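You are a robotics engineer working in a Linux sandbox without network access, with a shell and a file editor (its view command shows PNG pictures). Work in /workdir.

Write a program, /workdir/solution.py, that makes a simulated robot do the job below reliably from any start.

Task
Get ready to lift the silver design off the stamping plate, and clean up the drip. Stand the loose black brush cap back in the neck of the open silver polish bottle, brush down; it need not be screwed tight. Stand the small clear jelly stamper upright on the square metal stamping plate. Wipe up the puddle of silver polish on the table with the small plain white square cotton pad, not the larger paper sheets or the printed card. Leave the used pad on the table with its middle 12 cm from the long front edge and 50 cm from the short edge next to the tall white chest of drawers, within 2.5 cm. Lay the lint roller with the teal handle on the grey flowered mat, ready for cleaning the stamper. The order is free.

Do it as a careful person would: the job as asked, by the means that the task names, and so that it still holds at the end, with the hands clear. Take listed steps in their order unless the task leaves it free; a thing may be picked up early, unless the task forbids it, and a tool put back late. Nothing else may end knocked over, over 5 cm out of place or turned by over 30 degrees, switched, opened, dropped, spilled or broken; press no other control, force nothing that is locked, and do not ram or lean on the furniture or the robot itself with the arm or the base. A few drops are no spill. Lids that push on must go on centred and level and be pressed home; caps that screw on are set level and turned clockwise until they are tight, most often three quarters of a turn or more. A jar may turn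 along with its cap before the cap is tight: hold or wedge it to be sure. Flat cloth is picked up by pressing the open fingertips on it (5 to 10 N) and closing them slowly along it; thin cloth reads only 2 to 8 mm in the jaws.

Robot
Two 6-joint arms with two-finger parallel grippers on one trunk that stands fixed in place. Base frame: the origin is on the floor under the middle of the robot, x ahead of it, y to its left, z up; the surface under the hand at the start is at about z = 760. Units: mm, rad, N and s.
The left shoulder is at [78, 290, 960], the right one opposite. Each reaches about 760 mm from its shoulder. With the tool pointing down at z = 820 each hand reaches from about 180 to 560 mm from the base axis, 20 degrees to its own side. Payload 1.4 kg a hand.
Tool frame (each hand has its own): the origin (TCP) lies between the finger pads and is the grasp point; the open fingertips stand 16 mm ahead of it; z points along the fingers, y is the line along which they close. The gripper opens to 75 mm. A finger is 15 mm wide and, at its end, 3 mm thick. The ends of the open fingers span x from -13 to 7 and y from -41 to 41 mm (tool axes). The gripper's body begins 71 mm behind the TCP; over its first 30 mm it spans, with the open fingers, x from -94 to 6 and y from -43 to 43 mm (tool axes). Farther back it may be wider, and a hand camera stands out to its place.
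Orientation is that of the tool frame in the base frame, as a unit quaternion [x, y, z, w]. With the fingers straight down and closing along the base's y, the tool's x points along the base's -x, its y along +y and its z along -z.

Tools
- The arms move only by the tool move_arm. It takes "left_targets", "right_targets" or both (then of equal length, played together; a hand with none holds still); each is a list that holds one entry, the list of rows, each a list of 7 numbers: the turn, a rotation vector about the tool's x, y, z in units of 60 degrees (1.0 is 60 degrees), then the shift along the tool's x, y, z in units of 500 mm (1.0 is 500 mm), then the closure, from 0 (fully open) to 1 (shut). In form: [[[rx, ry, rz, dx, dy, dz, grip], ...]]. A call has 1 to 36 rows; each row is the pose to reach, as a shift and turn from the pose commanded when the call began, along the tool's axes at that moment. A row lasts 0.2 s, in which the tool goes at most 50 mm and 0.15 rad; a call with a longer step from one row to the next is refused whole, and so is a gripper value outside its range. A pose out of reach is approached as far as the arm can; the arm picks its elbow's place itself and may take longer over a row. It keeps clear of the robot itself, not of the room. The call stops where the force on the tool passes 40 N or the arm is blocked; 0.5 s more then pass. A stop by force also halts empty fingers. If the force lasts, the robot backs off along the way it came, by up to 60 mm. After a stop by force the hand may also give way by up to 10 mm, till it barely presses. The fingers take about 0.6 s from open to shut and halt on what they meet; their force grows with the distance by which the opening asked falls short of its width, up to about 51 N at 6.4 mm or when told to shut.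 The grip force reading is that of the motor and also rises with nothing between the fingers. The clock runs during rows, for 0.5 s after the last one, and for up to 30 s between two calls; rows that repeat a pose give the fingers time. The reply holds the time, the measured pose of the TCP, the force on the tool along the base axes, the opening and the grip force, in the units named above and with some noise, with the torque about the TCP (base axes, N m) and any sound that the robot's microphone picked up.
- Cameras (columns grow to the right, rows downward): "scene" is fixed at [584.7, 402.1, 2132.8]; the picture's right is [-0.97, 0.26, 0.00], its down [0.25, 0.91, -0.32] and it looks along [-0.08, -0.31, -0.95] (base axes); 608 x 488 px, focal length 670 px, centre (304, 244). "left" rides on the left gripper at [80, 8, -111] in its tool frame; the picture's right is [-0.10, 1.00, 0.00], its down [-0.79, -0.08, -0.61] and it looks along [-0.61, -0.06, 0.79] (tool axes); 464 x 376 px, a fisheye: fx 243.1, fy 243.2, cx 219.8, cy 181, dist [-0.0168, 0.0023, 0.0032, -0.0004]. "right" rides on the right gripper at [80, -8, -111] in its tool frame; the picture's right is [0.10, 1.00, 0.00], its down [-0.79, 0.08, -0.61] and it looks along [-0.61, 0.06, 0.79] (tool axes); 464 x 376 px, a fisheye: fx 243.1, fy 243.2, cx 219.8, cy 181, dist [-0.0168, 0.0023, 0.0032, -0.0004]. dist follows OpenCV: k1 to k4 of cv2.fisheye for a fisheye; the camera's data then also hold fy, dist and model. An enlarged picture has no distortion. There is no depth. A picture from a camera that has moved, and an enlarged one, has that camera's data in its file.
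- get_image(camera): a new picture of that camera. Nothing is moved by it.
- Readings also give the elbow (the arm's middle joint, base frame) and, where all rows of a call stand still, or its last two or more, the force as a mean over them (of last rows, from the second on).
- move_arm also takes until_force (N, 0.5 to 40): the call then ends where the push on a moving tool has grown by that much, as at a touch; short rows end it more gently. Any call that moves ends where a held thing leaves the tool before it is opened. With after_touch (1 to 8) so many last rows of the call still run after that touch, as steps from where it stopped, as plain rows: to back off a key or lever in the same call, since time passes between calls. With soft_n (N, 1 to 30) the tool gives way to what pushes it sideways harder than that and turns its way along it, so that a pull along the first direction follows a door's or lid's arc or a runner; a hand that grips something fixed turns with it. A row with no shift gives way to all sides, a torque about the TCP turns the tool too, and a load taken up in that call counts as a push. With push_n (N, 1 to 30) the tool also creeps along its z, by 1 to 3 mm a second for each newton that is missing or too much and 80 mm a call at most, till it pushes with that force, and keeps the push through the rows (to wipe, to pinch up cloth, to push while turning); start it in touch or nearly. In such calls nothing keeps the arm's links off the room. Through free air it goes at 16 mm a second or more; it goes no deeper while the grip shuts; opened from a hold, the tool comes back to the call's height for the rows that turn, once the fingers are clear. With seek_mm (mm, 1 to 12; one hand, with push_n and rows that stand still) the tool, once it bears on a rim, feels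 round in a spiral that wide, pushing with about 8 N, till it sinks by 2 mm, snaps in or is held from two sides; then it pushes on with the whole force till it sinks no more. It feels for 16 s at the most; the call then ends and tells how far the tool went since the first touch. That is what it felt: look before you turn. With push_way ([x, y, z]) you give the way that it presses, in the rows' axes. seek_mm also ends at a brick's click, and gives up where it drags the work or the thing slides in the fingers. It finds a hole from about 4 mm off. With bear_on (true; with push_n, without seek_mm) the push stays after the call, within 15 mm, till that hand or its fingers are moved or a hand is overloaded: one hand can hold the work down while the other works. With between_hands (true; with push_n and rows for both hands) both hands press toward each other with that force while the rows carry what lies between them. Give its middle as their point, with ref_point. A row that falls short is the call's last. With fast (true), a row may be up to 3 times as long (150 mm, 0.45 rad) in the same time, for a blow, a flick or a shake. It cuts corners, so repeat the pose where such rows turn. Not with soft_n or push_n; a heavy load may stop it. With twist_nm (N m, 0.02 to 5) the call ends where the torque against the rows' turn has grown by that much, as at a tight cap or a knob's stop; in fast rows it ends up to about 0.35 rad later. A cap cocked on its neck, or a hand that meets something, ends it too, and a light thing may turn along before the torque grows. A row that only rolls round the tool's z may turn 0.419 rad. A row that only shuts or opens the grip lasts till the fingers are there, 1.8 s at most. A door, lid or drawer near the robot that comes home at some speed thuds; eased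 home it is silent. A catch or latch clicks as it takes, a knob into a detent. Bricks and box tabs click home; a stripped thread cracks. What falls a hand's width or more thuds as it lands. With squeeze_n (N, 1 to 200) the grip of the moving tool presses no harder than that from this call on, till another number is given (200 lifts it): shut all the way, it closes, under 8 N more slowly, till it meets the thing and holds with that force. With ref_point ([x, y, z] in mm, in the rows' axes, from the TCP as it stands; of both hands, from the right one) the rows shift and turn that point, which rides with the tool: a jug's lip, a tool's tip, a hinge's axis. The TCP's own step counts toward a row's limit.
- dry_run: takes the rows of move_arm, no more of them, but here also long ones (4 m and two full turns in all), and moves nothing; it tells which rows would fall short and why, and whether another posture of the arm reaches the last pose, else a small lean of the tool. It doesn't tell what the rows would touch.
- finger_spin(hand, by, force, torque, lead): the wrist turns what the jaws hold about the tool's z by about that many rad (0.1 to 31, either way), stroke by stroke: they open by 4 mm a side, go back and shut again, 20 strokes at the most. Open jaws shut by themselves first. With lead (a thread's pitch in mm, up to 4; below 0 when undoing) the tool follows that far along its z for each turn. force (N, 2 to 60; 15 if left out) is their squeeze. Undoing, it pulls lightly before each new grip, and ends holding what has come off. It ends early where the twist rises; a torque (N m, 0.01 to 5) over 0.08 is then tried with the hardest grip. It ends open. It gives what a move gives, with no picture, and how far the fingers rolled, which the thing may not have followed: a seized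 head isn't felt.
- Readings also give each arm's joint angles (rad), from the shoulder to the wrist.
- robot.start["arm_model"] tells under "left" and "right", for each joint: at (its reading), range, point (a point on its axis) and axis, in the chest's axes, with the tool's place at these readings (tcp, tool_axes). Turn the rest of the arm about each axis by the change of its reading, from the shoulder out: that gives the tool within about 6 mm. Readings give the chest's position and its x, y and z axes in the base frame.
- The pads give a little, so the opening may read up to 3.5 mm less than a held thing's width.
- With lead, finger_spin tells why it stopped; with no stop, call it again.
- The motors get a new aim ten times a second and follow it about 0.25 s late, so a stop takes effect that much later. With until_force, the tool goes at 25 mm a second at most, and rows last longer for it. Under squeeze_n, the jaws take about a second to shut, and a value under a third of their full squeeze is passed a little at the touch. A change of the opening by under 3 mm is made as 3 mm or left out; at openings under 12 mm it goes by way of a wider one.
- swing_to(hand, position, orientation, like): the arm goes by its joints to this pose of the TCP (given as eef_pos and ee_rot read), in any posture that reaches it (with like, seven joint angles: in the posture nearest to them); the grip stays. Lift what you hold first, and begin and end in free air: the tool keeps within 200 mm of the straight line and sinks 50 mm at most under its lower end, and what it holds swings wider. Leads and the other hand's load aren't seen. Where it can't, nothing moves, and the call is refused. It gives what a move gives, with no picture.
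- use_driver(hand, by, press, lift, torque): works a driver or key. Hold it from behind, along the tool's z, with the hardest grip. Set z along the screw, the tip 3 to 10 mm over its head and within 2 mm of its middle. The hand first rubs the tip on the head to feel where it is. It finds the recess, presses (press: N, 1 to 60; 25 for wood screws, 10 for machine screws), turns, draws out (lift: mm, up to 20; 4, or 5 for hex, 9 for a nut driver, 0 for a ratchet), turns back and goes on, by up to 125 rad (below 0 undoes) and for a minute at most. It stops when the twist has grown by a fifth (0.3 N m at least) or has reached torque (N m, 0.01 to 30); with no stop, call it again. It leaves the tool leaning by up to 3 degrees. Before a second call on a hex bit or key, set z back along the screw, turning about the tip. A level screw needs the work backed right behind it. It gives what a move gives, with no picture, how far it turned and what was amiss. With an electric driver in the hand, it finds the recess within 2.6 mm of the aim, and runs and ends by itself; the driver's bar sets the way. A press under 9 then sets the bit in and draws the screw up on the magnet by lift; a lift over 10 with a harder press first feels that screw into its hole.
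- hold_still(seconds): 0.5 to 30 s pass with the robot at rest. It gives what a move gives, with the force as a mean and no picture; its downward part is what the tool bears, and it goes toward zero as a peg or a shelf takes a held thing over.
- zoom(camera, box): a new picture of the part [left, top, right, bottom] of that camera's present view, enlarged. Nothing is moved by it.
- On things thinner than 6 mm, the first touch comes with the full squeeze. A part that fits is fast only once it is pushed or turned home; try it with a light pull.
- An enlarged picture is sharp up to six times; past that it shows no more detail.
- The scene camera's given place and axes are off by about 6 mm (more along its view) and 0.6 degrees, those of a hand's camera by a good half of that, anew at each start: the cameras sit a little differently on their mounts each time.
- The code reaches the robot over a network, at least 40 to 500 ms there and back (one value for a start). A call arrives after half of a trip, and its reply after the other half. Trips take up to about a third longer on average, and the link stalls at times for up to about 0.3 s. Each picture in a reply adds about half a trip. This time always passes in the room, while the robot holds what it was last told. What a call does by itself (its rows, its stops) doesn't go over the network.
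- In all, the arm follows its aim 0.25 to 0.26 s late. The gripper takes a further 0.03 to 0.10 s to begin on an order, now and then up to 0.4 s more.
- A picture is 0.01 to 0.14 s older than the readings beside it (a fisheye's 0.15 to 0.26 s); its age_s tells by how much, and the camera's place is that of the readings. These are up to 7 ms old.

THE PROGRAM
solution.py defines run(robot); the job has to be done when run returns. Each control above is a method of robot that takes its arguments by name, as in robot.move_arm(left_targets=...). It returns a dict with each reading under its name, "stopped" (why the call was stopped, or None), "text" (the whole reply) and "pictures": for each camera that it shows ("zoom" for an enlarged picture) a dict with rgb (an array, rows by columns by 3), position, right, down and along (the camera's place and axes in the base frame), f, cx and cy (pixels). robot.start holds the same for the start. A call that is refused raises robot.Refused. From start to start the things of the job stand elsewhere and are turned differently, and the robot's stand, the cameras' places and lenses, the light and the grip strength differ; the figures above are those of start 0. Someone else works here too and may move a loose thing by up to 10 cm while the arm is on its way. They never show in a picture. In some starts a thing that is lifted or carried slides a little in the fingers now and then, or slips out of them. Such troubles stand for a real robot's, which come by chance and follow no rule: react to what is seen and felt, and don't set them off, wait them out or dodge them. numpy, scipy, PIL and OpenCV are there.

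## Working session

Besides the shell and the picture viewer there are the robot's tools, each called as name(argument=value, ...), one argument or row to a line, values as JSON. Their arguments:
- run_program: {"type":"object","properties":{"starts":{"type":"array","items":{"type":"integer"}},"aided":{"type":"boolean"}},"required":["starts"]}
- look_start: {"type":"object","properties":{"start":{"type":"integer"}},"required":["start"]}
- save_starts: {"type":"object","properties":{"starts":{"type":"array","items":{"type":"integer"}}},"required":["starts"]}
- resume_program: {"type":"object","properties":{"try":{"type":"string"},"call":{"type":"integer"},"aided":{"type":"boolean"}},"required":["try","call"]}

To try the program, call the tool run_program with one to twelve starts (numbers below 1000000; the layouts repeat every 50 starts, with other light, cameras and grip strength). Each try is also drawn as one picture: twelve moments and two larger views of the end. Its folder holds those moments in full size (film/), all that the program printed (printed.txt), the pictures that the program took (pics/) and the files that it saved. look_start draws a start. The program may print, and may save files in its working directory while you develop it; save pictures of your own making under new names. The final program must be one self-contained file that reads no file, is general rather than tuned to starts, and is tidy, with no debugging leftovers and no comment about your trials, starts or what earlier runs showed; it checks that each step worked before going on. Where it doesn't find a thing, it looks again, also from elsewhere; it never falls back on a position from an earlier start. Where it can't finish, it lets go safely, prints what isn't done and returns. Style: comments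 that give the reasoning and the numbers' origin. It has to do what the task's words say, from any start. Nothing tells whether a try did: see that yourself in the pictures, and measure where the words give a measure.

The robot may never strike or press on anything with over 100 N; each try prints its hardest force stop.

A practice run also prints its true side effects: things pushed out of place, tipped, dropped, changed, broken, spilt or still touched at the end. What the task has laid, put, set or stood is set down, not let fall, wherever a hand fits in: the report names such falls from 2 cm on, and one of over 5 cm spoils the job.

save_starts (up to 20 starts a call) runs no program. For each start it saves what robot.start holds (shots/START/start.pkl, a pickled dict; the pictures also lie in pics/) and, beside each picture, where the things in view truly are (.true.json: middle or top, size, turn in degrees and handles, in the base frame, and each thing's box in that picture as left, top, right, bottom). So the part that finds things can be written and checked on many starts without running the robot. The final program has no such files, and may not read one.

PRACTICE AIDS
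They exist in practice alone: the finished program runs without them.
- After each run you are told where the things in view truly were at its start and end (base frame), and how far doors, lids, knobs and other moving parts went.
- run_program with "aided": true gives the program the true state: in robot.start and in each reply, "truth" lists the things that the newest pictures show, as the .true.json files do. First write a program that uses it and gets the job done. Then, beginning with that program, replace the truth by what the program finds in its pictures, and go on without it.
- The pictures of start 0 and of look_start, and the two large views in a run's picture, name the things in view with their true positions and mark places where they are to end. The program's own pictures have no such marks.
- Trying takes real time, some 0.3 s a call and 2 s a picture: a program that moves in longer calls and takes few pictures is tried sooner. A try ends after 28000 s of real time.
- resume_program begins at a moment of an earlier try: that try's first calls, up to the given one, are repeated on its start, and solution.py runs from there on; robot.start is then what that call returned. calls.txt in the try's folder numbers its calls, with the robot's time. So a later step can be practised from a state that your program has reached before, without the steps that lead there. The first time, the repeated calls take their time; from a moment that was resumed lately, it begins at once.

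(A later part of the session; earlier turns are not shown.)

```bash
cd /workdir; ls runs | tail -15; cat devrun.py; cat t74.py; cat t75.py; grep -n "" runs/055_start68/log.txt | head -150 | cut -c1-200
```

```text
054_start55
054_start56
054_start57
054_start58
054_start59
055_start60
055_start61
055_start62
055_start63
055_start65
055_start66
055_start68
055_start69
055_start70
055_start71
"""development wrapper: the sources plus logging"""
import sys,time,traceback; sys.path.insert(0,'/workdir')
import dev,numpy as np
M=dev.load();np.set_printoptions(precision=1,suppress=True,linewidth=200)
LOG=open('log.txt','w');ST={}
def log(*a): print(f"[{ST['r'].n if 'r' in ST else 0}]",*a,file=LOG,flush=True)
def wrap(owner,name,after=None,before=None):
    f=getattr(owner,name)
    def g(*a,**k):
        if before: before(*a,**k)
        r=f(*a,**k)
        if after: after(r,*a,**k)
        return r
    setattr(owner,name,g)
def fit_after(r,shape,view,x,reach,edges=None):
    if edges is None and view.C[2]<1500:
        log('   fit',shape.name,'moved',r[0][:2]-x[:2],np.degrees(r[0][2:]-x[2:]),f'score {r[1]:.2f} reach {reach} camz {view.C[2]:.0f}');dev.keep('fit',view,name=shape.name,x0=x,x=r[0],score=r[1],n=ST['r'].n,reach=reach)
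wrap(M.Shape,'fit',fit_after)
def seek_before(S,shape,plan): pass
def survey_after(r,S,mat,left,stands):
    c=mat.centre;log('SURVEY',' | '.join(f"{k.name[4:]} {np.r_[v[:2]-c[:2],np.degrees(v[2:])]}" for k,v in S.places.items()),'stands',len(S.stands),'puddles',[len(p) for p in S.puddles(S.wide)],'scores',ST.pop('sc',''))
    for v in mat.views: dev.keep('mat',v,centre=c,yaw=mat.yaw,n=ST['r'].n)
    dev.keep('wideplan',S.wide.view,n=ST['r'].n)
wrap(M.Survey,'__init__',survey_after)
def find_after(r,shape,plan,*a):
    if r: ST['sc']=ST.get('sc','')+f" {shape.name.split()[-1] if shape is not M.CAPPED else 'capped'} "+'/'.join(f'{s:.2f}' for x,s in [r[0]]+[q for q in r if np.linalg.norm(q[0][:2]-r[0][0][:2])>20][:1])
wrap(M.Shape,'find',find_after);wrap(M.Roller,'find',find_after)
def errand_after(r,e,arms,survey):
    R=M.compose(e.goal,e.grip)[1];log('ERRAND',e.SHAPE.name,e.arm.side,f'cost {e.cost:.1f} lean at place {np.degrees(np.arccos(-R[2,2])):.0f}','grip',e.grip[0],'goal',e.goal[0]-survey.mat.centre,f'{np.degrees(np.arctan2(e.goal[1][1,0],e.goal[1][0,0])):.0f}')
wrap(M.Errand,'__init__',errand_after)
wrap(M.PadSlide,'__init__',lambda r,e,*a:log('PADSLIDE',e.arm.side,f'cost {e.cost:.1f}',np.array(e.stops)))
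def settle_before(a,*x): ST['n0']=ST['r'].n
wrap(M.Arm,'settle',lambda r,a,p,*x:log(f'  settle x{(ST["r"].n-ST["n0"])//3} z {p[2]:.0f}',a.pose()[0]-p),settle_before)
wrap(M.Arm,'approach',lambda r,a,p,R:log(f'  approach z {p[2]:.0f}',a.pose()[0]-p,f'{np.degrees(np.linalg.norm(M.rotvec(a.pose()[1]@R.T))):.1f}deg'))
wrap(M.Arm,'locate',lambda r,a:r is None and log('   no locate at',a.pose()[0]))
wrap(M.Arm,'find_fingers',lambda r,a:r or log('no fingers'))
wrap(M.Arm,'jaws',lambda r,a,o,**k:log('  jaws',o,r))
wrap(M.Errand,'travel',lambda r,e,b:log('  travelled, height',round(e.arm.pose()[0][2]-M.compose(e.base,e.grip)[0][2]),'w',e.arm.width()))
def truth_of(e):
    T=[t for t in ST['r'].last.get('truth') or [] if 'centre' in t];c=e.arm.mat.centre;o=''
    for t in T:
        if t['name']=='flowered work mat': ST['off']=np.r_[c[:2]-t['centre'][:2],0]
    return {t['name']:t for t in sorted(T,key=lambda t:t['centre'][1])}
def grip_before(e,*o): ST['g']=e.grip
def grip_after(view,e,*o):
    p,R=ST['g'];q,Q=e.grip;a=M.rotvec(R.T@Q)[1];log('   grip slip',Q.T@(p-q),f'{np.degrees(a):.1f} q {ST.get("q",0):.2f} w {e.arm.width()}')
    dev.keep('grip',view,name=e.SHAPE.name,taken=ST['g'],grip=e.grip,mount=e.arm.mount,n=ST['r'].n,x=e.x,bottle=getattr(e,'bottle',None),truth=truth_of(e),pose=e.arm.pose())
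wrap(M.Errand,'look_at_grip',grip_after,grip_before)
wrap(M,'search',lambda r,*a:ST.update(q=r[1]))
def cap_truth(e):
    T=truth_of(e)
    if 'polish brush cap' in T and 'silver stamping polish' in T:
        L=[t for t in ST['r'].last['truth'] if t['name']=='polish brush cap' and 'centre' in t];b=T['silver stamping polish'];c=min(L,key=lambda t:np.linalg.norm(np.subtract(t['centre'],b['centre'])))
        return f"true {np.array(c['centre'])-[*b['centre'][:2],0]} tilt {c['tilt']} bottle {b['centre']}"
    return ''
def steer_after(r,e,s,h,*b):
    d=e.where(32)-e.where(31);log(f'  steer s {s:.0f} h {h:.0f} miss',r,f'tilt {np.degrees(np.arccos(-d[2])):.1f} | mid',e.where(30.5)+[0,0,808.5],cap_truth(e))
wrap(M.CapErrand,'steer',steer_after)
wrap(M.CapErrand,'hover',lambda r,e,s,*b:log(f' HOVER {s:.0f} after {(ST["r"].n-ST["n0"])//3} at',e.where(s),cap_truth(e)),settle_before)
wrap(M.CapErrand,'look_at_lean',lambda r,e:log(f' LEAN {e.lean} q {ST["q"]:.2f}',cap_truth(e)))
wrap(M.CapPinch,'__init__',lambda r,e,*a:log('CAPPINCH',e.arm.side,f'cost {e.cost:.1f}',e.lean))
wrap(M.PadSlide,'press',lambda r,e:log('  pressed',e.arm.pose()[0]-e.over(0)[0]))
wrap(M.PadSlide,'slide',lambda r,e,stop,w:log('  slid, pad off',e.x[:2]-stop,'hand off pad',e.arm.pose()[0]-e.over(0)[0],'F',e.arm.reply[e.arm.side+'_contact_force']))
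wrap(M.PadSlide,'clings',lambda r,e,p:log('  clings',r,'lift',e.arm.camera().C-p.C))
def edge_after(r,views,start,out,half):
    log('  edge',start,out,r);views[0].C[2]<1500 and dev.keep('edge',views[0])
wrap(M,'table_edge',edge_after)
def goal_after(r,j):
    d=j.mat.local(M.at_height(r,761))-[-298,-250];log('PAD GOAL error',d);ST['goal']=d
wrap(M.Job,'find_pad_goal',lambda r,j:'goal' in ST or goal_after(r,j))
import json;OPT=json.load(open('/workdir/opts.json'))
M.Job.TRIES=OPT.get('tries',2)
for k in OPT.get('skip',[]): setattr(M.Job,k,lambda j:True)
if OPT.get('force'):
    hov=M.CapErrand.hover
    def forced(e,s,off=0.0):
        if s==M.CAP_LENGTH and 'forced' not in ST:
            ST['forced']=1;hov(e,s);off=OPT['force']*M.heading(float(e.bottle[0]*7.3))[:2];log('FORCED',off);e.steer(s,3,off);e.steer(s,3,off);return
        return hov(e,s,off)
    M.CapErrand.hover=forced
M.print=lambda *a:(log(*a),print(*a))
def run(robot):
    robot=ST['r']=dev.Rec(robot);t=time.time()
    try: M.run(robot)
    except Exception: log(traceback.format_exc());print(traceback.format_exc()[-900:])
    print('calls',robot.n,'time',robot.last.get('time'),f'real {time.time()-t:.0f}s','goal err',ST.get('goal'))
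import sys,dev,numpy as np
np.set_printoptions(precision=1,suppress=True,linewidth=200)
run=sys.argv[1];a,b=map(int,sys.argv[2:4]);C=dev.calls(run)
for n in range(a,b):
    name,kw,r=C[n]
    if name=='move_arm':
        side='left' if 'left_targets' in kw else 'right'
        rows=np.array(kw[side+'_targets'][0])
        from scipy.spatial.transform import Rotation as Ro
        R=Ro.from_quat(C[n-1][2].get(side+'_ee_rot',r[side+'_ee_rot'])).as_matrix()
        print(n,len(rows),'cmd',R@rows[-1,3:6]*500,'pos',np.array(r[side+'_eef_pos']),'F',r[side+'_contact_force'],np.round(np.delete(r[side+'_joint angles'],2),2).tolist(),{k:v for k,v in kw.items() if 'targets' not in k},r['stopped'] or '')
import dev,sys,numpy as np,cv2
from PIL import Image
ims=[]
for a in sys.argv[1:]:
    run,ns=a.split(':');C=dev.calls(run)
    for n in map(int,ns.split(',')):
        while not C[n][2]['pictures']: n-=1
        im=dev.rgb(run,n,C);im=cv2.resize(im,(400,324),interpolation=cv2.INTER_AREA)
        cv2.putText(im,f'{run[9:]}:{n}',(2,12),0,.45,(255,0,0));ims.append(im)
while len(ims)%3: ims.append(0*ims[0])
Image.fromarray(np.vstack([np.hstack(ims[i:i+3]) for i in range(0,len(ims),3)])).save('v/b.png')
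1:[55] SURVEY open bottle [-100.3 -130.9] | plate [-8.8 11.6 36.2] | brush cap [-20.2 -20.4  24.7] | stamper [ 6.3 91.2] | lint roller [-225.9  328.8   78.1] | cotton pad [-248.5 -149.7    8. ] stands
2:[55] ERRAND the brush cap right cost 0.8 lean at place 46 grip [-14.1   0.  780.2] goal [ 471.9 -646.1   57.2] 138
3:[59]    fit the brush cap moved [-0.3 -0.6] [0.] score 0.59 reach 3 camz 876
4:[59]    fit the brush cap moved [-0.4 -0.6] [0.] score 0.58 reach 12 camz 876
5:[62]   approach z 815 [-2.4  1.   2. ] 0.0deg
6:[63]    fit the brush cap moved [-0.1  0. ] [0.] score 0.52 reach 3 camz 839
7:[66]   approach z 796 [ 1.2 -1.2  0.9] 0.1deg
8:[69]   settle x1 z 787 [ 0.7 -1.2  1.3]
9:[78]   settle x3 z 780 [ 0.5 -0.9 -1.9]
10:[79]   jaws 0 15.1
11:[85]   travelled, height 26 w 15.1
12:[86]    grip slip [ 0.5 -0.2 -1.2] -0.4 q 0.54 w 15.1
13:[89]   approach z 890 [-0.6  2.5  8.7] 1.0deg
14:[92]   steer s 61 h 20 miss [-0.  -1.1  0.7] tilt 1.3 | mid [  8.4  -4.5 859.7] true [  9.  -5. 859.] tilt 1 bottle [548.0, -81.0, 785.0]
15:[93]    grip slip [ 0.3  0.  -0.4] 0.0 q 0.70 w 15.1
16:[93]    fit the open bottle moved [-1.  -0.1] [] score 0.51 reach 4 camz 1015
17:[96]   steer s 61 h 17 miss [ 5.7 -2.6  1.4] tilt 0.6 | mid [  5.4  -2.4 857.4] true [  5.  -3. 856.] tilt 0 bottle [548.0, -81.0, 785.0]
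18:[99]   steer s 61 h 13 miss [-1.9 -0.2 -1.3] tilt 1.9 | mid [ -1.4   0.7 850.7] true [ -1.   0. 849.] tilt 2 bottle [548.0, -81.0, 785.0]
19:[102]   steer s 61 h 10 miss [-0.3  1.2  1.6] tilt 1.4 | mid [ -0.    1.9 850.6] true [  0.   1. 849.] tilt 1 bottle [548.0, -81.0, 785.0]
20:[105]   steer s 61 h 8 miss [-1.1  0.6 -0.1] tilt 1.7 | mid [ -0.6   1.4 846.9] true [ -1.   1. 846.] tilt 2 bottle [548.0, -81.0, 785.0]
21:[108]   steer s 61 h 8 miss [ 0.3  1.7 -0.9] tilt 1.4 | mid [  0.6   2.3 845.6] true [  1.   2. 844.] tilt 1 bottle [548.0, -81.0, 785.0]
22:[111]   steer s 61 h 7 miss [-1.1 -0.2 -2.5] tilt 1.9 | mid [ -0.7   0.7 843.1] true [ -1.   0. 842.] tilt 2 bottle [548.0, -81.0, 785.0]
23:[114]   steer s 61 h 4 miss [-0.6 -1.2 -0.1] tilt 1.9 | mid [ -0.1  -0.3 843. ] true [  0.  -1. 842.] tilt 2 bottle [548.0, -81.0, 785.0]
24:[117]   steer s 61 h 4 miss [ 0.8 -0.1  1.2] tilt 1.6 | mid [  1.1   0.7 844.2] true [  1.   0. 843.] tilt 2 bottle [548.0, -81.0, 785.0]
25:[120]   steer s 61 h 5 miss [ 0.9 -0.2 -0. ] tilt 1.6 | mid [  1.2   0.6 844.2] true [  1.   0. 843.] tilt 2 bottle [548.0, -81.0, 785.0]
26:[123]   steer s 61 h 5 miss [ 0.8 -0.2 -0.1] tilt 1.6 | mid [  1.2   0.5 843.9] true [  1.   0. 842.] tilt 2 bottle [548.0, -81.0, 785.0]
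27:[126]   steer s 61 h 4 miss [ 0.8 -0.3  0.3] tilt 1.6 | mid [  1.1   0.5 843.7] true [  1.   0. 842.] tilt 2 bottle [548.0, -81.0, 785.0]
28:[129]   steer s 61 h 4 miss [ 0.2 -0.6  0.5] tilt 1.8 | mid [  0.6   0.2 843.5] true [  1.   0. 842.] tilt 2 bottle [548.0, -81.0, 785.0]
29:[129]  HOVER 61 after 12 at [ 0.2 -0.6  4.5] true [  1.   0. 842.] tilt 2 bottle [548.0, -81.0, 785.0]
30:[132]   steer s 61 h -6 miss [-0.1 -0.8  3.4] tilt 2.4 | mid [  0.7   0.3 835.9] true [  1.   0. 834.] tilt 2 bottle [548.0, -81.0, 785.0]
31:[133]    grip slip [ 0.1  0.  -0.2] 0.0 q 0.61 w 15.1
32:[137]   approach z 890 [-0.6  0.  -2.5] 0.5deg
33:[140]   steer s 61 h 20 miss [-3.   4.1  1.8] tilt 0.8 | mid [  2.6  -0.8 860.8] true [  3.  -1. 859.] tilt 1 bottle [548.0, -81.0, 785.0]
34:[143]   steer s 61 h 20 miss [-0.5 -1.1  1.5] tilt 0.9 | mid [  5.1  -6.1 860.5] true [  5.  -6. 857.] tilt 1 bottle [548.0, -81.0, 785.0]
35:[144]    grip slip [-1.  -0.   1.1] -2.4 q 0.36 w 14.9
36:[144]    fit the open bottle moved [-0.1 -0.1] [] score 0.43 reach 4 camz 1016
37:[147]   steer s 61 h 17 miss [ 5.1 -3.5  1.9] tilt 2.9 | mid [  4.5  -3.7 857.9] true [  4.  -3. 856.] tilt 1 bottle [548.0, -81.0, 785.0]
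38:[150]   steer s 61 h 13 miss [ 0.8 -1.   4.9] tilt 2.7 | mid [  0.6  -1.  856.9] true [  0.  -1. 855.] tilt 0 bottle [548.0, -81.0, 785.0]
39:[153]   steer s 61 h 10 miss [0.6 1.2 5.1] tilt 2.7 | mid [  0.4   1.3 854.1] true [ -1.   2. 852.] tilt 0 bottle [548.0, -81.0, 785.0]
40:[156]   steer s 61 h 8 miss [-1.2  0.6 -1.9] tilt 2.8 | mid [ -1.   1. 845.] true [ -2.   1. 843.] tilt 1 bottle [548.0, -81.0, 785.0]
41:[159]   steer s 61 h 6 miss [-0.5  1.3 -0.4] tilt 2.7 | mid [ -0.4   1.7 844.6] true [ -1.   2. 843.] tilt 1 bottle [548.0, -81.0, 785.0]
42:[162]   steer s 61 h 6 miss [-0.2  1.6 -0.6] tilt 2.7 | mid [ -0.2   1.9 843.9] true [ -1.   2. 842.] tilt 1 bottle [548.0, -81.0, 785.0]
43:[165]   steer s 61 h 5 miss [-1.4  0.5 -1. ] tilt 2.8 | mid [ -1.2   1.  842.9] true [ -2.   1. 841.] tilt 1 bottle [548.0, -81.0, 785.0]
44:[168]   steer s 61 h 4 miss [ 0.8  2.3 -0.2] tilt 2.6 | mid [  0.7   2.5 842.7] true [  0.   3. 841.] tilt 1 bottle [548.0, -81.0, 785.0]
45:[171]   steer s 61 h 4 miss [-1.1 -1.3 -3.9] tilt 2.8 | mid [ -0.8  -0.8 838.8] true [ -2.  -1. 837.] tilt 1 bottle [548.0, -81.0, 785.0]
46:[174]   steer s 61 h 3 miss [-1.1 -1.9 -3.1] tilt 2.8 | mid [ -0.8  -1.4 838.9] true [ -2.  -1. 837.] tilt 1 bottle [548.0, -81.0, 785.0]
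47:[177]   steer s 61 h 3 miss [ 1.  -0.3 -2.1] tilt 2.6 | mid [  1.   -0.  839.9] true [  0.   0. 838.] tilt 1 bottle [548.0, -81.0, 785.0]
48:[180]   steer s 61 h 3 miss [ 0.3 -0.9 -2. ] tilt 2.7 | mid [  0.5  -0.5 840. ] true [ -1.   0. 838.] tilt 1 bottle [548.0, -81.0, 785.0]
49:[183]   steer s 61 h 3 miss [-0.5 -1.6 -1.9] tilt 2.7 | mid [ -0.3  -1.2 840.1] true [ -1.  -1. 838.] tilt 1 bottle [548.0, -81.0, 785.0]
50:[186]   steer s 61 h 3 miss [-0.1 -1.2  0.7] tilt 2.7 | mid [  0.1  -0.7 842.6] true [ -1.   0. 841.] tilt 1 bottle [548.0, -81.0, 785.0]
51:[189]   steer s 61 h 4 miss [-0.2 -1.2  0.2] tilt 2.7 | mid [ -0.   -0.8 842.9] true [ -1.   0. 841.] tilt 1 bottle [548.0, -81.0, 785.0]
52:[192]   steer s 61 h 4 miss [1.1 0.7 1.4] tilt 2.6 | mid [  1.1   0.9 844.2] true [  0.   1. 842.] tilt 1 bottle [548.0, -81.0, 785.0]
53:[195]   steer s 61 h 4 miss [-1.4 -0.9  1.1] tilt 2.6 | mid [ -1.3  -0.5 844.1] true [ -2.   0. 842.] tilt 1 bottle [548.0, -81.0, 785.0]
54:[198]   steer s 61 h 4 miss [-0.3  0.3  2.6] tilt 2.6 | mid [ -0.3   0.5 845.5] true [ -1.   1. 844.] tilt 1 bottle [548.0, -81.0, 785.0]
55:[198]  HOVER 61 after 18 at [ 0.4 -0.7  6.6] true [ -1.   1. 844.] tilt 1 bottle [548.0, -81.0, 785.0]
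56:[201]   steer s 61 h -6 miss [ 3.5  4.1 11.4] tilt 2.7 | mid [  3.    3.8 843.8] true [  2.   4. 842.] tilt 1 bottle [548.0, -81.0, 785.0]
57:[204]   steer s 61 h -6 miss [3.7 2.  8.1] tilt 3.5 | mid [  3.1   2.3 840.6] true [  1.   4. 839.] tilt 0 bottle [549.0, -82.0, 785.0]
58:[205]    grip slip [0. 0. 0.] 0.6 q 0.58 w 14.9
59:[209]   approach z 891 [-1.6  2.3 -9.6] 0.9deg
60:[212]   steer s 61 h 20 miss [-2.7  0.8 -3.1] tilt 0.8 | mid [  4.5  -4.  855.9] true [  4.  -3. 854.] tilt 3 bottle [548.0, -82.0, 785.0]
61:[215]   steer s 61 h 20 miss [0.9 1.5 3.1] tilt 1.8 | mid [  7.6  -3.8 862.1] true [  7.  -2. 860.] tilt 4 bottle [548.0, -82.0, 785.0]
62:[216]    grip slip [-0.  0. -0.] -0.3 q 0.61 w 14.9
63:[216]    fit the open bottle moved [ 0.2 -0.1] [] score 0.45 reach 4 camz 1020
64:[219]   steer s 61 h 17 miss [ 3.3 -6.4  4.7] tilt 0.5 | mid [  2.6  -5.7 860.7] true [  2.  -4. 859.] tilt 3 bottle [548.0, -82.0, 785.0]
65:[222]   steer s 61 h 13 miss [1.7 0.9 6.8] tilt 0.7 | mid [  0.8   1.4 858.8] true [  0.   3. 857.] tilt 3 bottle [548.0, -82.0, 785.0]
66:[225]   steer s 61 h 10 miss [0.7 1.5 1.6] tilt 0.7 | mid [  0.3   2.3 850.6] true [  0.   3. 849.] tilt 3 bottle [548.0, -82.0, 785.0]
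67:[228]   steer s 61 h 8 miss [-0.9  0.3  0.6] tilt 1.2 | mid [ -1.1   1.3 847.6] true [ -2.   2. 846.] tilt 4 bottle [548.0, -82.0, 785.0]
68:[231]   steer s 61 h 8 miss [0.5 1.6 1.3] tilt 0.8 | mid [  0.2   2.4 847.8] true [ -1.   4. 846.] tilt 3 bottle [548.0, -82.0, 785.0]
69:[234]   steer s 61 h 7 miss [-0.5  0.7 -0.1] tilt 1.0 | mid [ -0.7   1.7 845.9] true [ -1.   3. 844.] tilt 4 bottle [548.0, -82.0, 785.0]
70:[237]   steer s 61 h 6 miss [-0.5  0.6 -1.8] tilt 1.2 | mid [ -0.7   1.6 843.7] true [ -1.   3. 842.] tilt 4 bottle [548.0, -82.0, 785.0]
71:[240]   steer s 61 h 5 miss [-0.1  0.8 -0.1] tilt 1.1 | mid [ -0.3   1.9 843.6] true [ -1.   3. 842.] tilt 4 bottle [548.0, -82.0, 785.0]
72:[243]   steer s 61 h 5 miss [ 0.1  0.5 -0.2] tilt 1.1 | mid [ -0.1   1.6 843.3] true [ -1.   3. 841.] tilt 4 bottle [548.0, -82.0, 785.0]
73:[243]  HOVER 61 after 9 at [-0.7  1.5  4.3] true [ -1.   3. 841.] tilt 4 bottle [548.0, -82.0, 785.0]
74:[246]   steer s 61 h -6 miss [1.6 0.8 7.7] tilt 0.6 | mid [  1.2   1.7 840.2] true [ -1.   3. 838.] tilt 3 bottle [549.0, -82.0, 785.0]
75:[249]   steer s 61 h -6 miss [-1.2 -2.5 -4.3] tilt 2.0 | mid [ -1.1  -0.9 828.2] true [ -1.   0. 826.] tilt 4 bottle [547.0, -82.0, 785.0]
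76:[250]    grip slip [ 0.2  0.  -0.2] 2.0 q 0.63 w 14.9
77:[253]   steer s 32 h 17 miss [-1.3  0.1 -2.3] tilt 3.1 | mid [ -1.2   0.1 824.7] true [  0.   0. 823.] tilt 4 bottle [547.0, -82.0, 785.0]
78:[254]    grip slip [0. 0. 0.] 0.0 q 0.63 w 14.9
79:[254]    fit the open bottle moved [-1.6 -0.8] [] score 0.40 reach 3 camz 982
80:[257]   steer s 32 h 13 miss [0.7 1.  1.7] tilt 3.1 | mid [  0.8   1.  824.7] true [  0.   1. 823.] tilt 4 bottle [547.0, -82.0, 785.0]
81:[258]    grip slip [-0.1 -0.   0.2] 0.0 q 0.58 w 14.9
82:[258]    fit the open bottle moved [0.2 0.2] [] score 0.42 reach 3 camz 982
83:[261]   steer s 32 h 10 miss [1.3 1.3 3.5] tilt 2.9 | mid [  1.4   1.3 823.5] true [  1.   1. 822.] tilt 3 bottle [547.0, -82.0, 785.0]
84:[262]    grip slip [-0.2 -0.   0.2] -1.6 q 0.65 w 14.9
85:[262]    fit the open bottle moved [0. 0.] [] score 0.49 reach 3 camz 981
86:[265]   steer s 32 h 8 miss [-0.1 -0.8 -1.2] tilt 2.6 | mid [ -0.1  -0.7 816.7] true [ -1.   0. 815.] tilt 4 bottle [547.0, -82.0, 785.0]
87:[266]    grip slip [ 0.3  0.  -0.4] 1.7 q 0.70 w 14.9
88:[266]    fit the open bottle moved [-1.6  0.9] [] score 0.31 reach 3 camz 974
89:[269]   steer s 32 h 7 miss [-0.1 -1.9 -2.5] tilt 4.0 | mid [ -0.   -1.9 814.5] true [ -1.  -1. 813.] tilt 4 bottle [546.0, -82.0, 785.0]
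90:[270]    grip slip [ 0. -0.  0.] 0.0 q 0.60 w 14.9
91:[270]    fit the open bottle moved [-0.6 -2.8] [] score 0.30 reach 3 camz 972
92:[273]   steer s 32 h 5 miss [-0.   0.4 -1.3] tilt 4.3 | mid [  0.1   0.4 813.2] true [ -1.  -2. 811.] tilt 5 bottle [545.0, -82.0, 785.0]
93:[274]    grip slip [ 0.1  0.  -0.2] 0.0 q 0.60 w 14.9
94:[274]    fit the open bottle moved [-1.1 -1.5] [] score 0.31 reach 3 camz 970
95:[277]   steer s 32 h 3 miss [ 0.3  1.2 -0.2] tilt 4.6 | mid [  0.4   1.3 813.3] true [ -1.  -1. 811.] tilt 5 bottle [545.0, -83.0, 785.0]
96:[278]    grip slip [ 0.1 -0.1 -0.2] -0.1 q 0.61 w 14.9
97:[278]    fit the open bottle moved [-0.4 -0.4] [] score 0.29 reach 3 camz 970
98:[281]   steer s 32 h 4 miss [ 0.3  1.3 -0.2] tilt 4.7 | mid [  0.4   1.3 813.3] true [ -1.  -1. 811.] tilt 5 bottle [544.0, -84.0, 785.0]
99:[282]    grip slip [0. 0. 0.] 0.1 q 0.63 w 14.9
100:[282]    fit the open bottle moved [-0.7 -0.6] [] score 0.30 reach 3 camz 970
101:[285]   steer s 32 h 3 miss [ 0.5  1.3 -0.2] tilt 5.0 | mid [  0.7   1.3 813.1] true [  0.  -2. 811.] tilt 5 bottle [543.0, -84.0, 785.0]
102:[286]    grip slip [0. 0. 0.] 0.0 q 0.64 w 14.9
103:[286]    fit the open bottle moved [-0.2  0.9] [] score 0.31 reach 3 camz 969
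104:[289]   steer s 32 h 3 miss [-1.4 -1.6  0.4] tilt 5.9 | mid [ -1.3  -1.6 813.6] true [ -1.  -1. 811.] tilt 6 bottle [541.0, -87.0, 785.0]
105:[290]    grip slip [ 0. -0.  0.] -0.1 q 0.68 w 14.9
106:[290]    fit the open bottle moved [-2.4 -2.5] [] score 0.34 reach 3 camz 969
107:[293]   steer s 32 h 4 miss [ 1.1  0.6 -0.5] tilt 5.8 | mid [  1.2   0.6 813.1] true [ -1.  -1. 811.] tilt 6 bottle [541.0, -87.0, 785.0]
108:[294]    grip slip [0. 0. 0.] 0.1 q 0.68 w 14.9
109:[294]    fit the open bottle moved [-0.2 -0.2] [] score 0.33 reach 3 camz 969
110:[297]   steer s 32 h 3 miss [1.4 0.2 0.1] tilt 5.7 | mid [  1.5   0.3 813.1] true [  0.  -2. 811.] tilt 6 bottle [541.0, -87.0, 785.0]
111:[298]    grip slip [-0.1  0.   0.2] -0.1 q 0.68 w 14.9
112:[298]    fit the open bottle moved [0.  0.1] [] score 0.32 reach 3 camz 969
113:[301]   steer s 32 h 3 miss [ 1.  -0.4 -0.2] tilt 5.9 | mid [  1.1  -0.3 812.8] true [  0.  -1. 811.] tilt 6 bottle [540.0, -88.0, 785.0]
114:[302]    grip slip [0. 0. 0.] 0.0 q 0.70 w 14.9
115:[302]    fit the open bottle moved [-0.5 -1.3] [] score 0.34 reach 3 camz 969
116:[305]   steer s 32 h 3 miss [-0.2 -0.7 -0.1] tilt 6.5 | mid [ -0.   -0.7 812.9] true [  0.  -2. 811.] tilt 7 bottle [539.0, -89.0, 785.0]
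117:[306]    grip slip [0. 0. 0.] 0.0 q 0.72 w 14.9
118:[306]    fit the open bottle moved [-1.7 -1.7] [] score 0.29 reach 3 camz 969
119:[309]   steer s 32 h 3 miss [-0.9 -1.1 -0. ] tilt 7.5 | mid [ -0.7  -1.  813. ] true [  0.  -1. 811.] tilt 7 bottle [536.0, -92.0, 785.0]
120:[310]    grip slip [0. 0. 0.] 0.1 q 0.71 w 14.9
121:[310]    fit the open bottle moved [-2.6 -2. ] [] score 0.31 reach 3 camz 968
122:[313]   steer s 32 h 3 miss [ 1.1  0.5 -0. ] tilt 7.7 | mid [  1.3   0.6 812.9] true [  1.  -1. 811.] tilt 8 bottle [535.0, -92.0, 785.0]
123:[314]    grip slip [0. 0. 0.] -0.1 q 0.69 w 14.9
124:[314]    fit the open bottle moved [-0.5 -0.6] [] score 0.31 reach 3 camz 968
125:[317]   steer s 32 h 3 miss [-2.1 -1.7  0.2] tilt 9.1 | mid [ -1.8  -1.6 813.2] true [  0.  -1. 811.] tilt 9 bottle [532.0, -95.0, 785.0]
126:[318]    grip slip [0. 0. 0.] 0.1 q 0.69 w 14.9
127:[318]    fit the open bottle moved [-4.1 -2. ] [] score 0.27 reach 3 camz 968
128:[321]   steer s 32 h 3 miss [-1.  -0.6 -0.7] tilt 8.7 | mid [ -0.8  -0.5 812.5] true [  1.   0. 810.] tilt 9 bottle [532.0, -95.0, 785.0]
129:[322]    grip slip [ 0.1  0.  -0.2] 0.0 q 0.65 w 14.9
130:[322]    fit the open bottle moved [-3.  -1.8] [] score 0.28 reach 3 camz 967
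131:[322]  HOVER 32 after 24 at [-1.1 -0.5  2.7] true [  1.   0. 810.] tilt 9 bottle [532.0, -95.0, 785.0]
132:[323]   jaws 50.0 49.7
133:[324]  LEAN [ 9.6 -0.8] q 0.62 true [  1.   0. 808.] tilt 17 bottle [532.0, -95.0, 785.0]
134:[343] SURVEY capped bottle [-116.9 -144.7] | plate [-8.9 11.8 36.4] | stamper [ 6.3 91.4] | lint roller [-225.9  329.1   78.2] | cotton pad [-248.6 -149.6    7.7] stands 3 puddles [902] scores  bo
135:[343] CAPPINCH right cost 0.2 [ 9.6 -0.8]
136:[349]   approach z 867 [ 1.5 -0.6  9.5] 0.3deg
137:[350]  LEAN [10.2 -1.9] q 0.76 true [  1.   0. 808.] tilt 17 bottle [532.0, -95.0, 785.0]
138:[353]   approach z 852 [0.9 0.2 3. ] 0.9deg
139:[356]   settle x1 z 840 [-1.7 -0.7 -3.4]
140:[371]   settle x5 z 832 [-1.5 -0.2 -1.1]
141:[372]   jaws 0 16.5
142:[373]   jaws 56.0 55.6
143:[374]  LEAN [-0.2  2.5] q 0.45 true [  0.   0. 804.] tilt 0 bottle [526.0, -93.0, 785.0]
144:[393] SURVEY capped bottle [-122.4 -142.5] | plate [-8.9 11.8 36.4] | stamper [ 6.3 91.4] | lint roller [-225.9  329.1   78.1] | cotton pad [-248.6 -149.6    7.7] stands 3 puddles [854] scores  bo
145:[393] ERRAND the stamper left cost 0.7 lean at place 45 grip [  0.   0. 801.] goal [  -8.9   11.8 -760. ] -30
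146:[397]    fit the stamper moved [-0.5  0.5] [] score 0.40 reach 3 camz 889
147:[397]    fit the stamper moved [-0.6  0.6] [] score 0.40 reach 12 camz 889
148:[400]   approach z 836 [ 0.1 -0.4  6.7] 0.2deg
149:[401]    fit the stamper moved [ 0.1 -0.1] [] score 0.46 reach 3 camz 862
150:[404]   approach z 817 [ 0.8 -0.8  1. ] 0.2deg
```

```bash
cd /workdir; python - <<'E'
from ed import *
sub('g_errand.py','''        Once the stem is in the neck, a wide step shifts the bottle.
        """
        for k, height''','''        Once the stem is in the neck, a wide step shifts the bottle, and the hand must not chase that far.
        """
        first = self.bottle
        for k, height''')
sub('g_errand.py','''            if z < -4 or (z < 9 and np.linalg.norm(np.subtract((x, y), off)) < 0.4 + 0.025 * k):
                return
''','''            centred = np.linalg.norm(np.subtract((x, y), off)) < 0.4 + 0.025 * k
            if z < -4 or (z < 9 and (centred or np.linalg.norm(self.bottle - first) > 8)):
                return
''')
E
python lint.py | tail -3; cat t104.py; cat t91.py; grep -h "puddles" runs/055_start*/log.txt | sed 's/.*stands/stands/; s/scores.*//' | tr '\n' ';' | cut -c1-2500
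```

```text
local grips arm 1467
local grips arm 1528
2042 lines []
"the wiped place in the last surveys of runs"
import dev,sys,numpy as np,cv2
from PIL import Image
M=dev.load();ims=[]
for run in sys.argv[1:]:
    V=dev.views(run,M);mat=[v for v in V if v.tag=='mat'][0].extra['centre']
    for w in [v for v in V if v.tag=='wideplan'][-3:]:
        P=M.grid(M.at_height(mat+[-255,-95,0],760),(80,200),.9);im=w.sample(P).astype(float);im=np.clip((im/np.median(im,(0,1))-1)*330+150,0,255).astype(np.uint8)
        cv2.putText(im,f"{run} {w.extra['n']}",(2,12),0,.45,(255,0,0));ims.append(im)
Image.fromarray(np.vstack([np.hstack(ims[i:i+3]) for i in range(0,len(ims),3)])).save('v/b.png')
"the wiped place in the last survey of runs"
import dev,sys,numpy as np,cv2
from PIL import Image
M=dev.load();ims=[]
for run in sys.argv[1:]:
    V=dev.views(run,M);mat=[v for v in V if v.tag=='mat'][0].extra['centre'];w=[v for v in V if v.tag=='wideplan'][-1]
    P=M.grid(M.at_height(mat+[-255,-95,0],760),(70,200),.6);im=w.sample(P).astype(float);im=np.clip((im/np.median(im,(0,1))-1)*330+150,0,255).astype(np.uint8)
    cv2.putText(im,run,(2,12),0,.45,(255,0,0));ims.append(im)
while len(ims)%2: ims.append(0*ims[0])
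Image.fromarray(np.vstack([np.hstack(ims[i:i+2]) for i in range(0,len(ims),2)])).save('v/b.png')
stands 3 puddles [1238] ;stands 3 puddles [1166] ;stands 3 puddles [1168] ;stands 3 puddles [1169] ;stands 3 puddles [] ;stands 3 puddles [1225] ;stands 3 puddles [1148] ;stands 3 puddles [1143] ;stands 3 puddles [1148] ;stands 3 puddles [1133] ;stands 3 puddles [] ;stands 3 puddles [1217] ;stands 3 puddles [1130] ;stands 3 puddles [1147] ;stands 3 puddles [1148] ;stands 3 puddles [1134] ;stands 3 puddles [110, 42] ;stands 3 puddles [64] ;stands 3 puddles [1215] ;stands 3 puddles [1135] ;stands 3 puddles [1139] ;stands 3 puddles [1151] ;stands 3 puddles [134] ;stands 3 puddles [] ;stands 3 puddles [1190] ;stands 3 puddles [827] ;stands 3 puddles [827] ;stands 3 puddles [729] ;stands 3 puddles [72] ;stands 3 puddles [1233] ;stands 3 puddles [1154] ;stands 3 puddles [1151] ;stands 3 puddles [1159] ;stands 3 puddles [] ;stands 3 puddles [1234] ;stands 3 puddles [902] ;stands 3 puddles [854] ;stands 3 puddles [849] ;stands 3 puddles [854] ;stands 3 puddles [] ;stands 3 puddles [] ;stands 3 puddles [1252] ;stands 3 puddles [1109] ;stands 3 puddles [1106] ;stands 3 puddles [1102] ;stands 3 puddles [174] ;stands 3 puddles [] ;stands 3 puddles [1185] ;stands 3 puddles [1110] ;stands 3 puddles [1098] ;stands 3 puddles [1104] ;stands 3 puddles [1099] ;stands 3 puddles [313] ;stands 3 puddles [85] ;stands 3 puddles [1237] ;stands 3 puddles [1131] ;stands 3 puddles [1146] ;stands 3 puddles [1144] ;stands 3 puddles [1150] ;stands 3 puddles [102] ;stands 3 puddles [] ;
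```

```bash
cd /workdir; python t91.py 055_start60 055_start61 055_start62 055_start63 055_start65 055_start66 055_start68 055_start69 055_start70 055_start71
```

```text
(no output)
```

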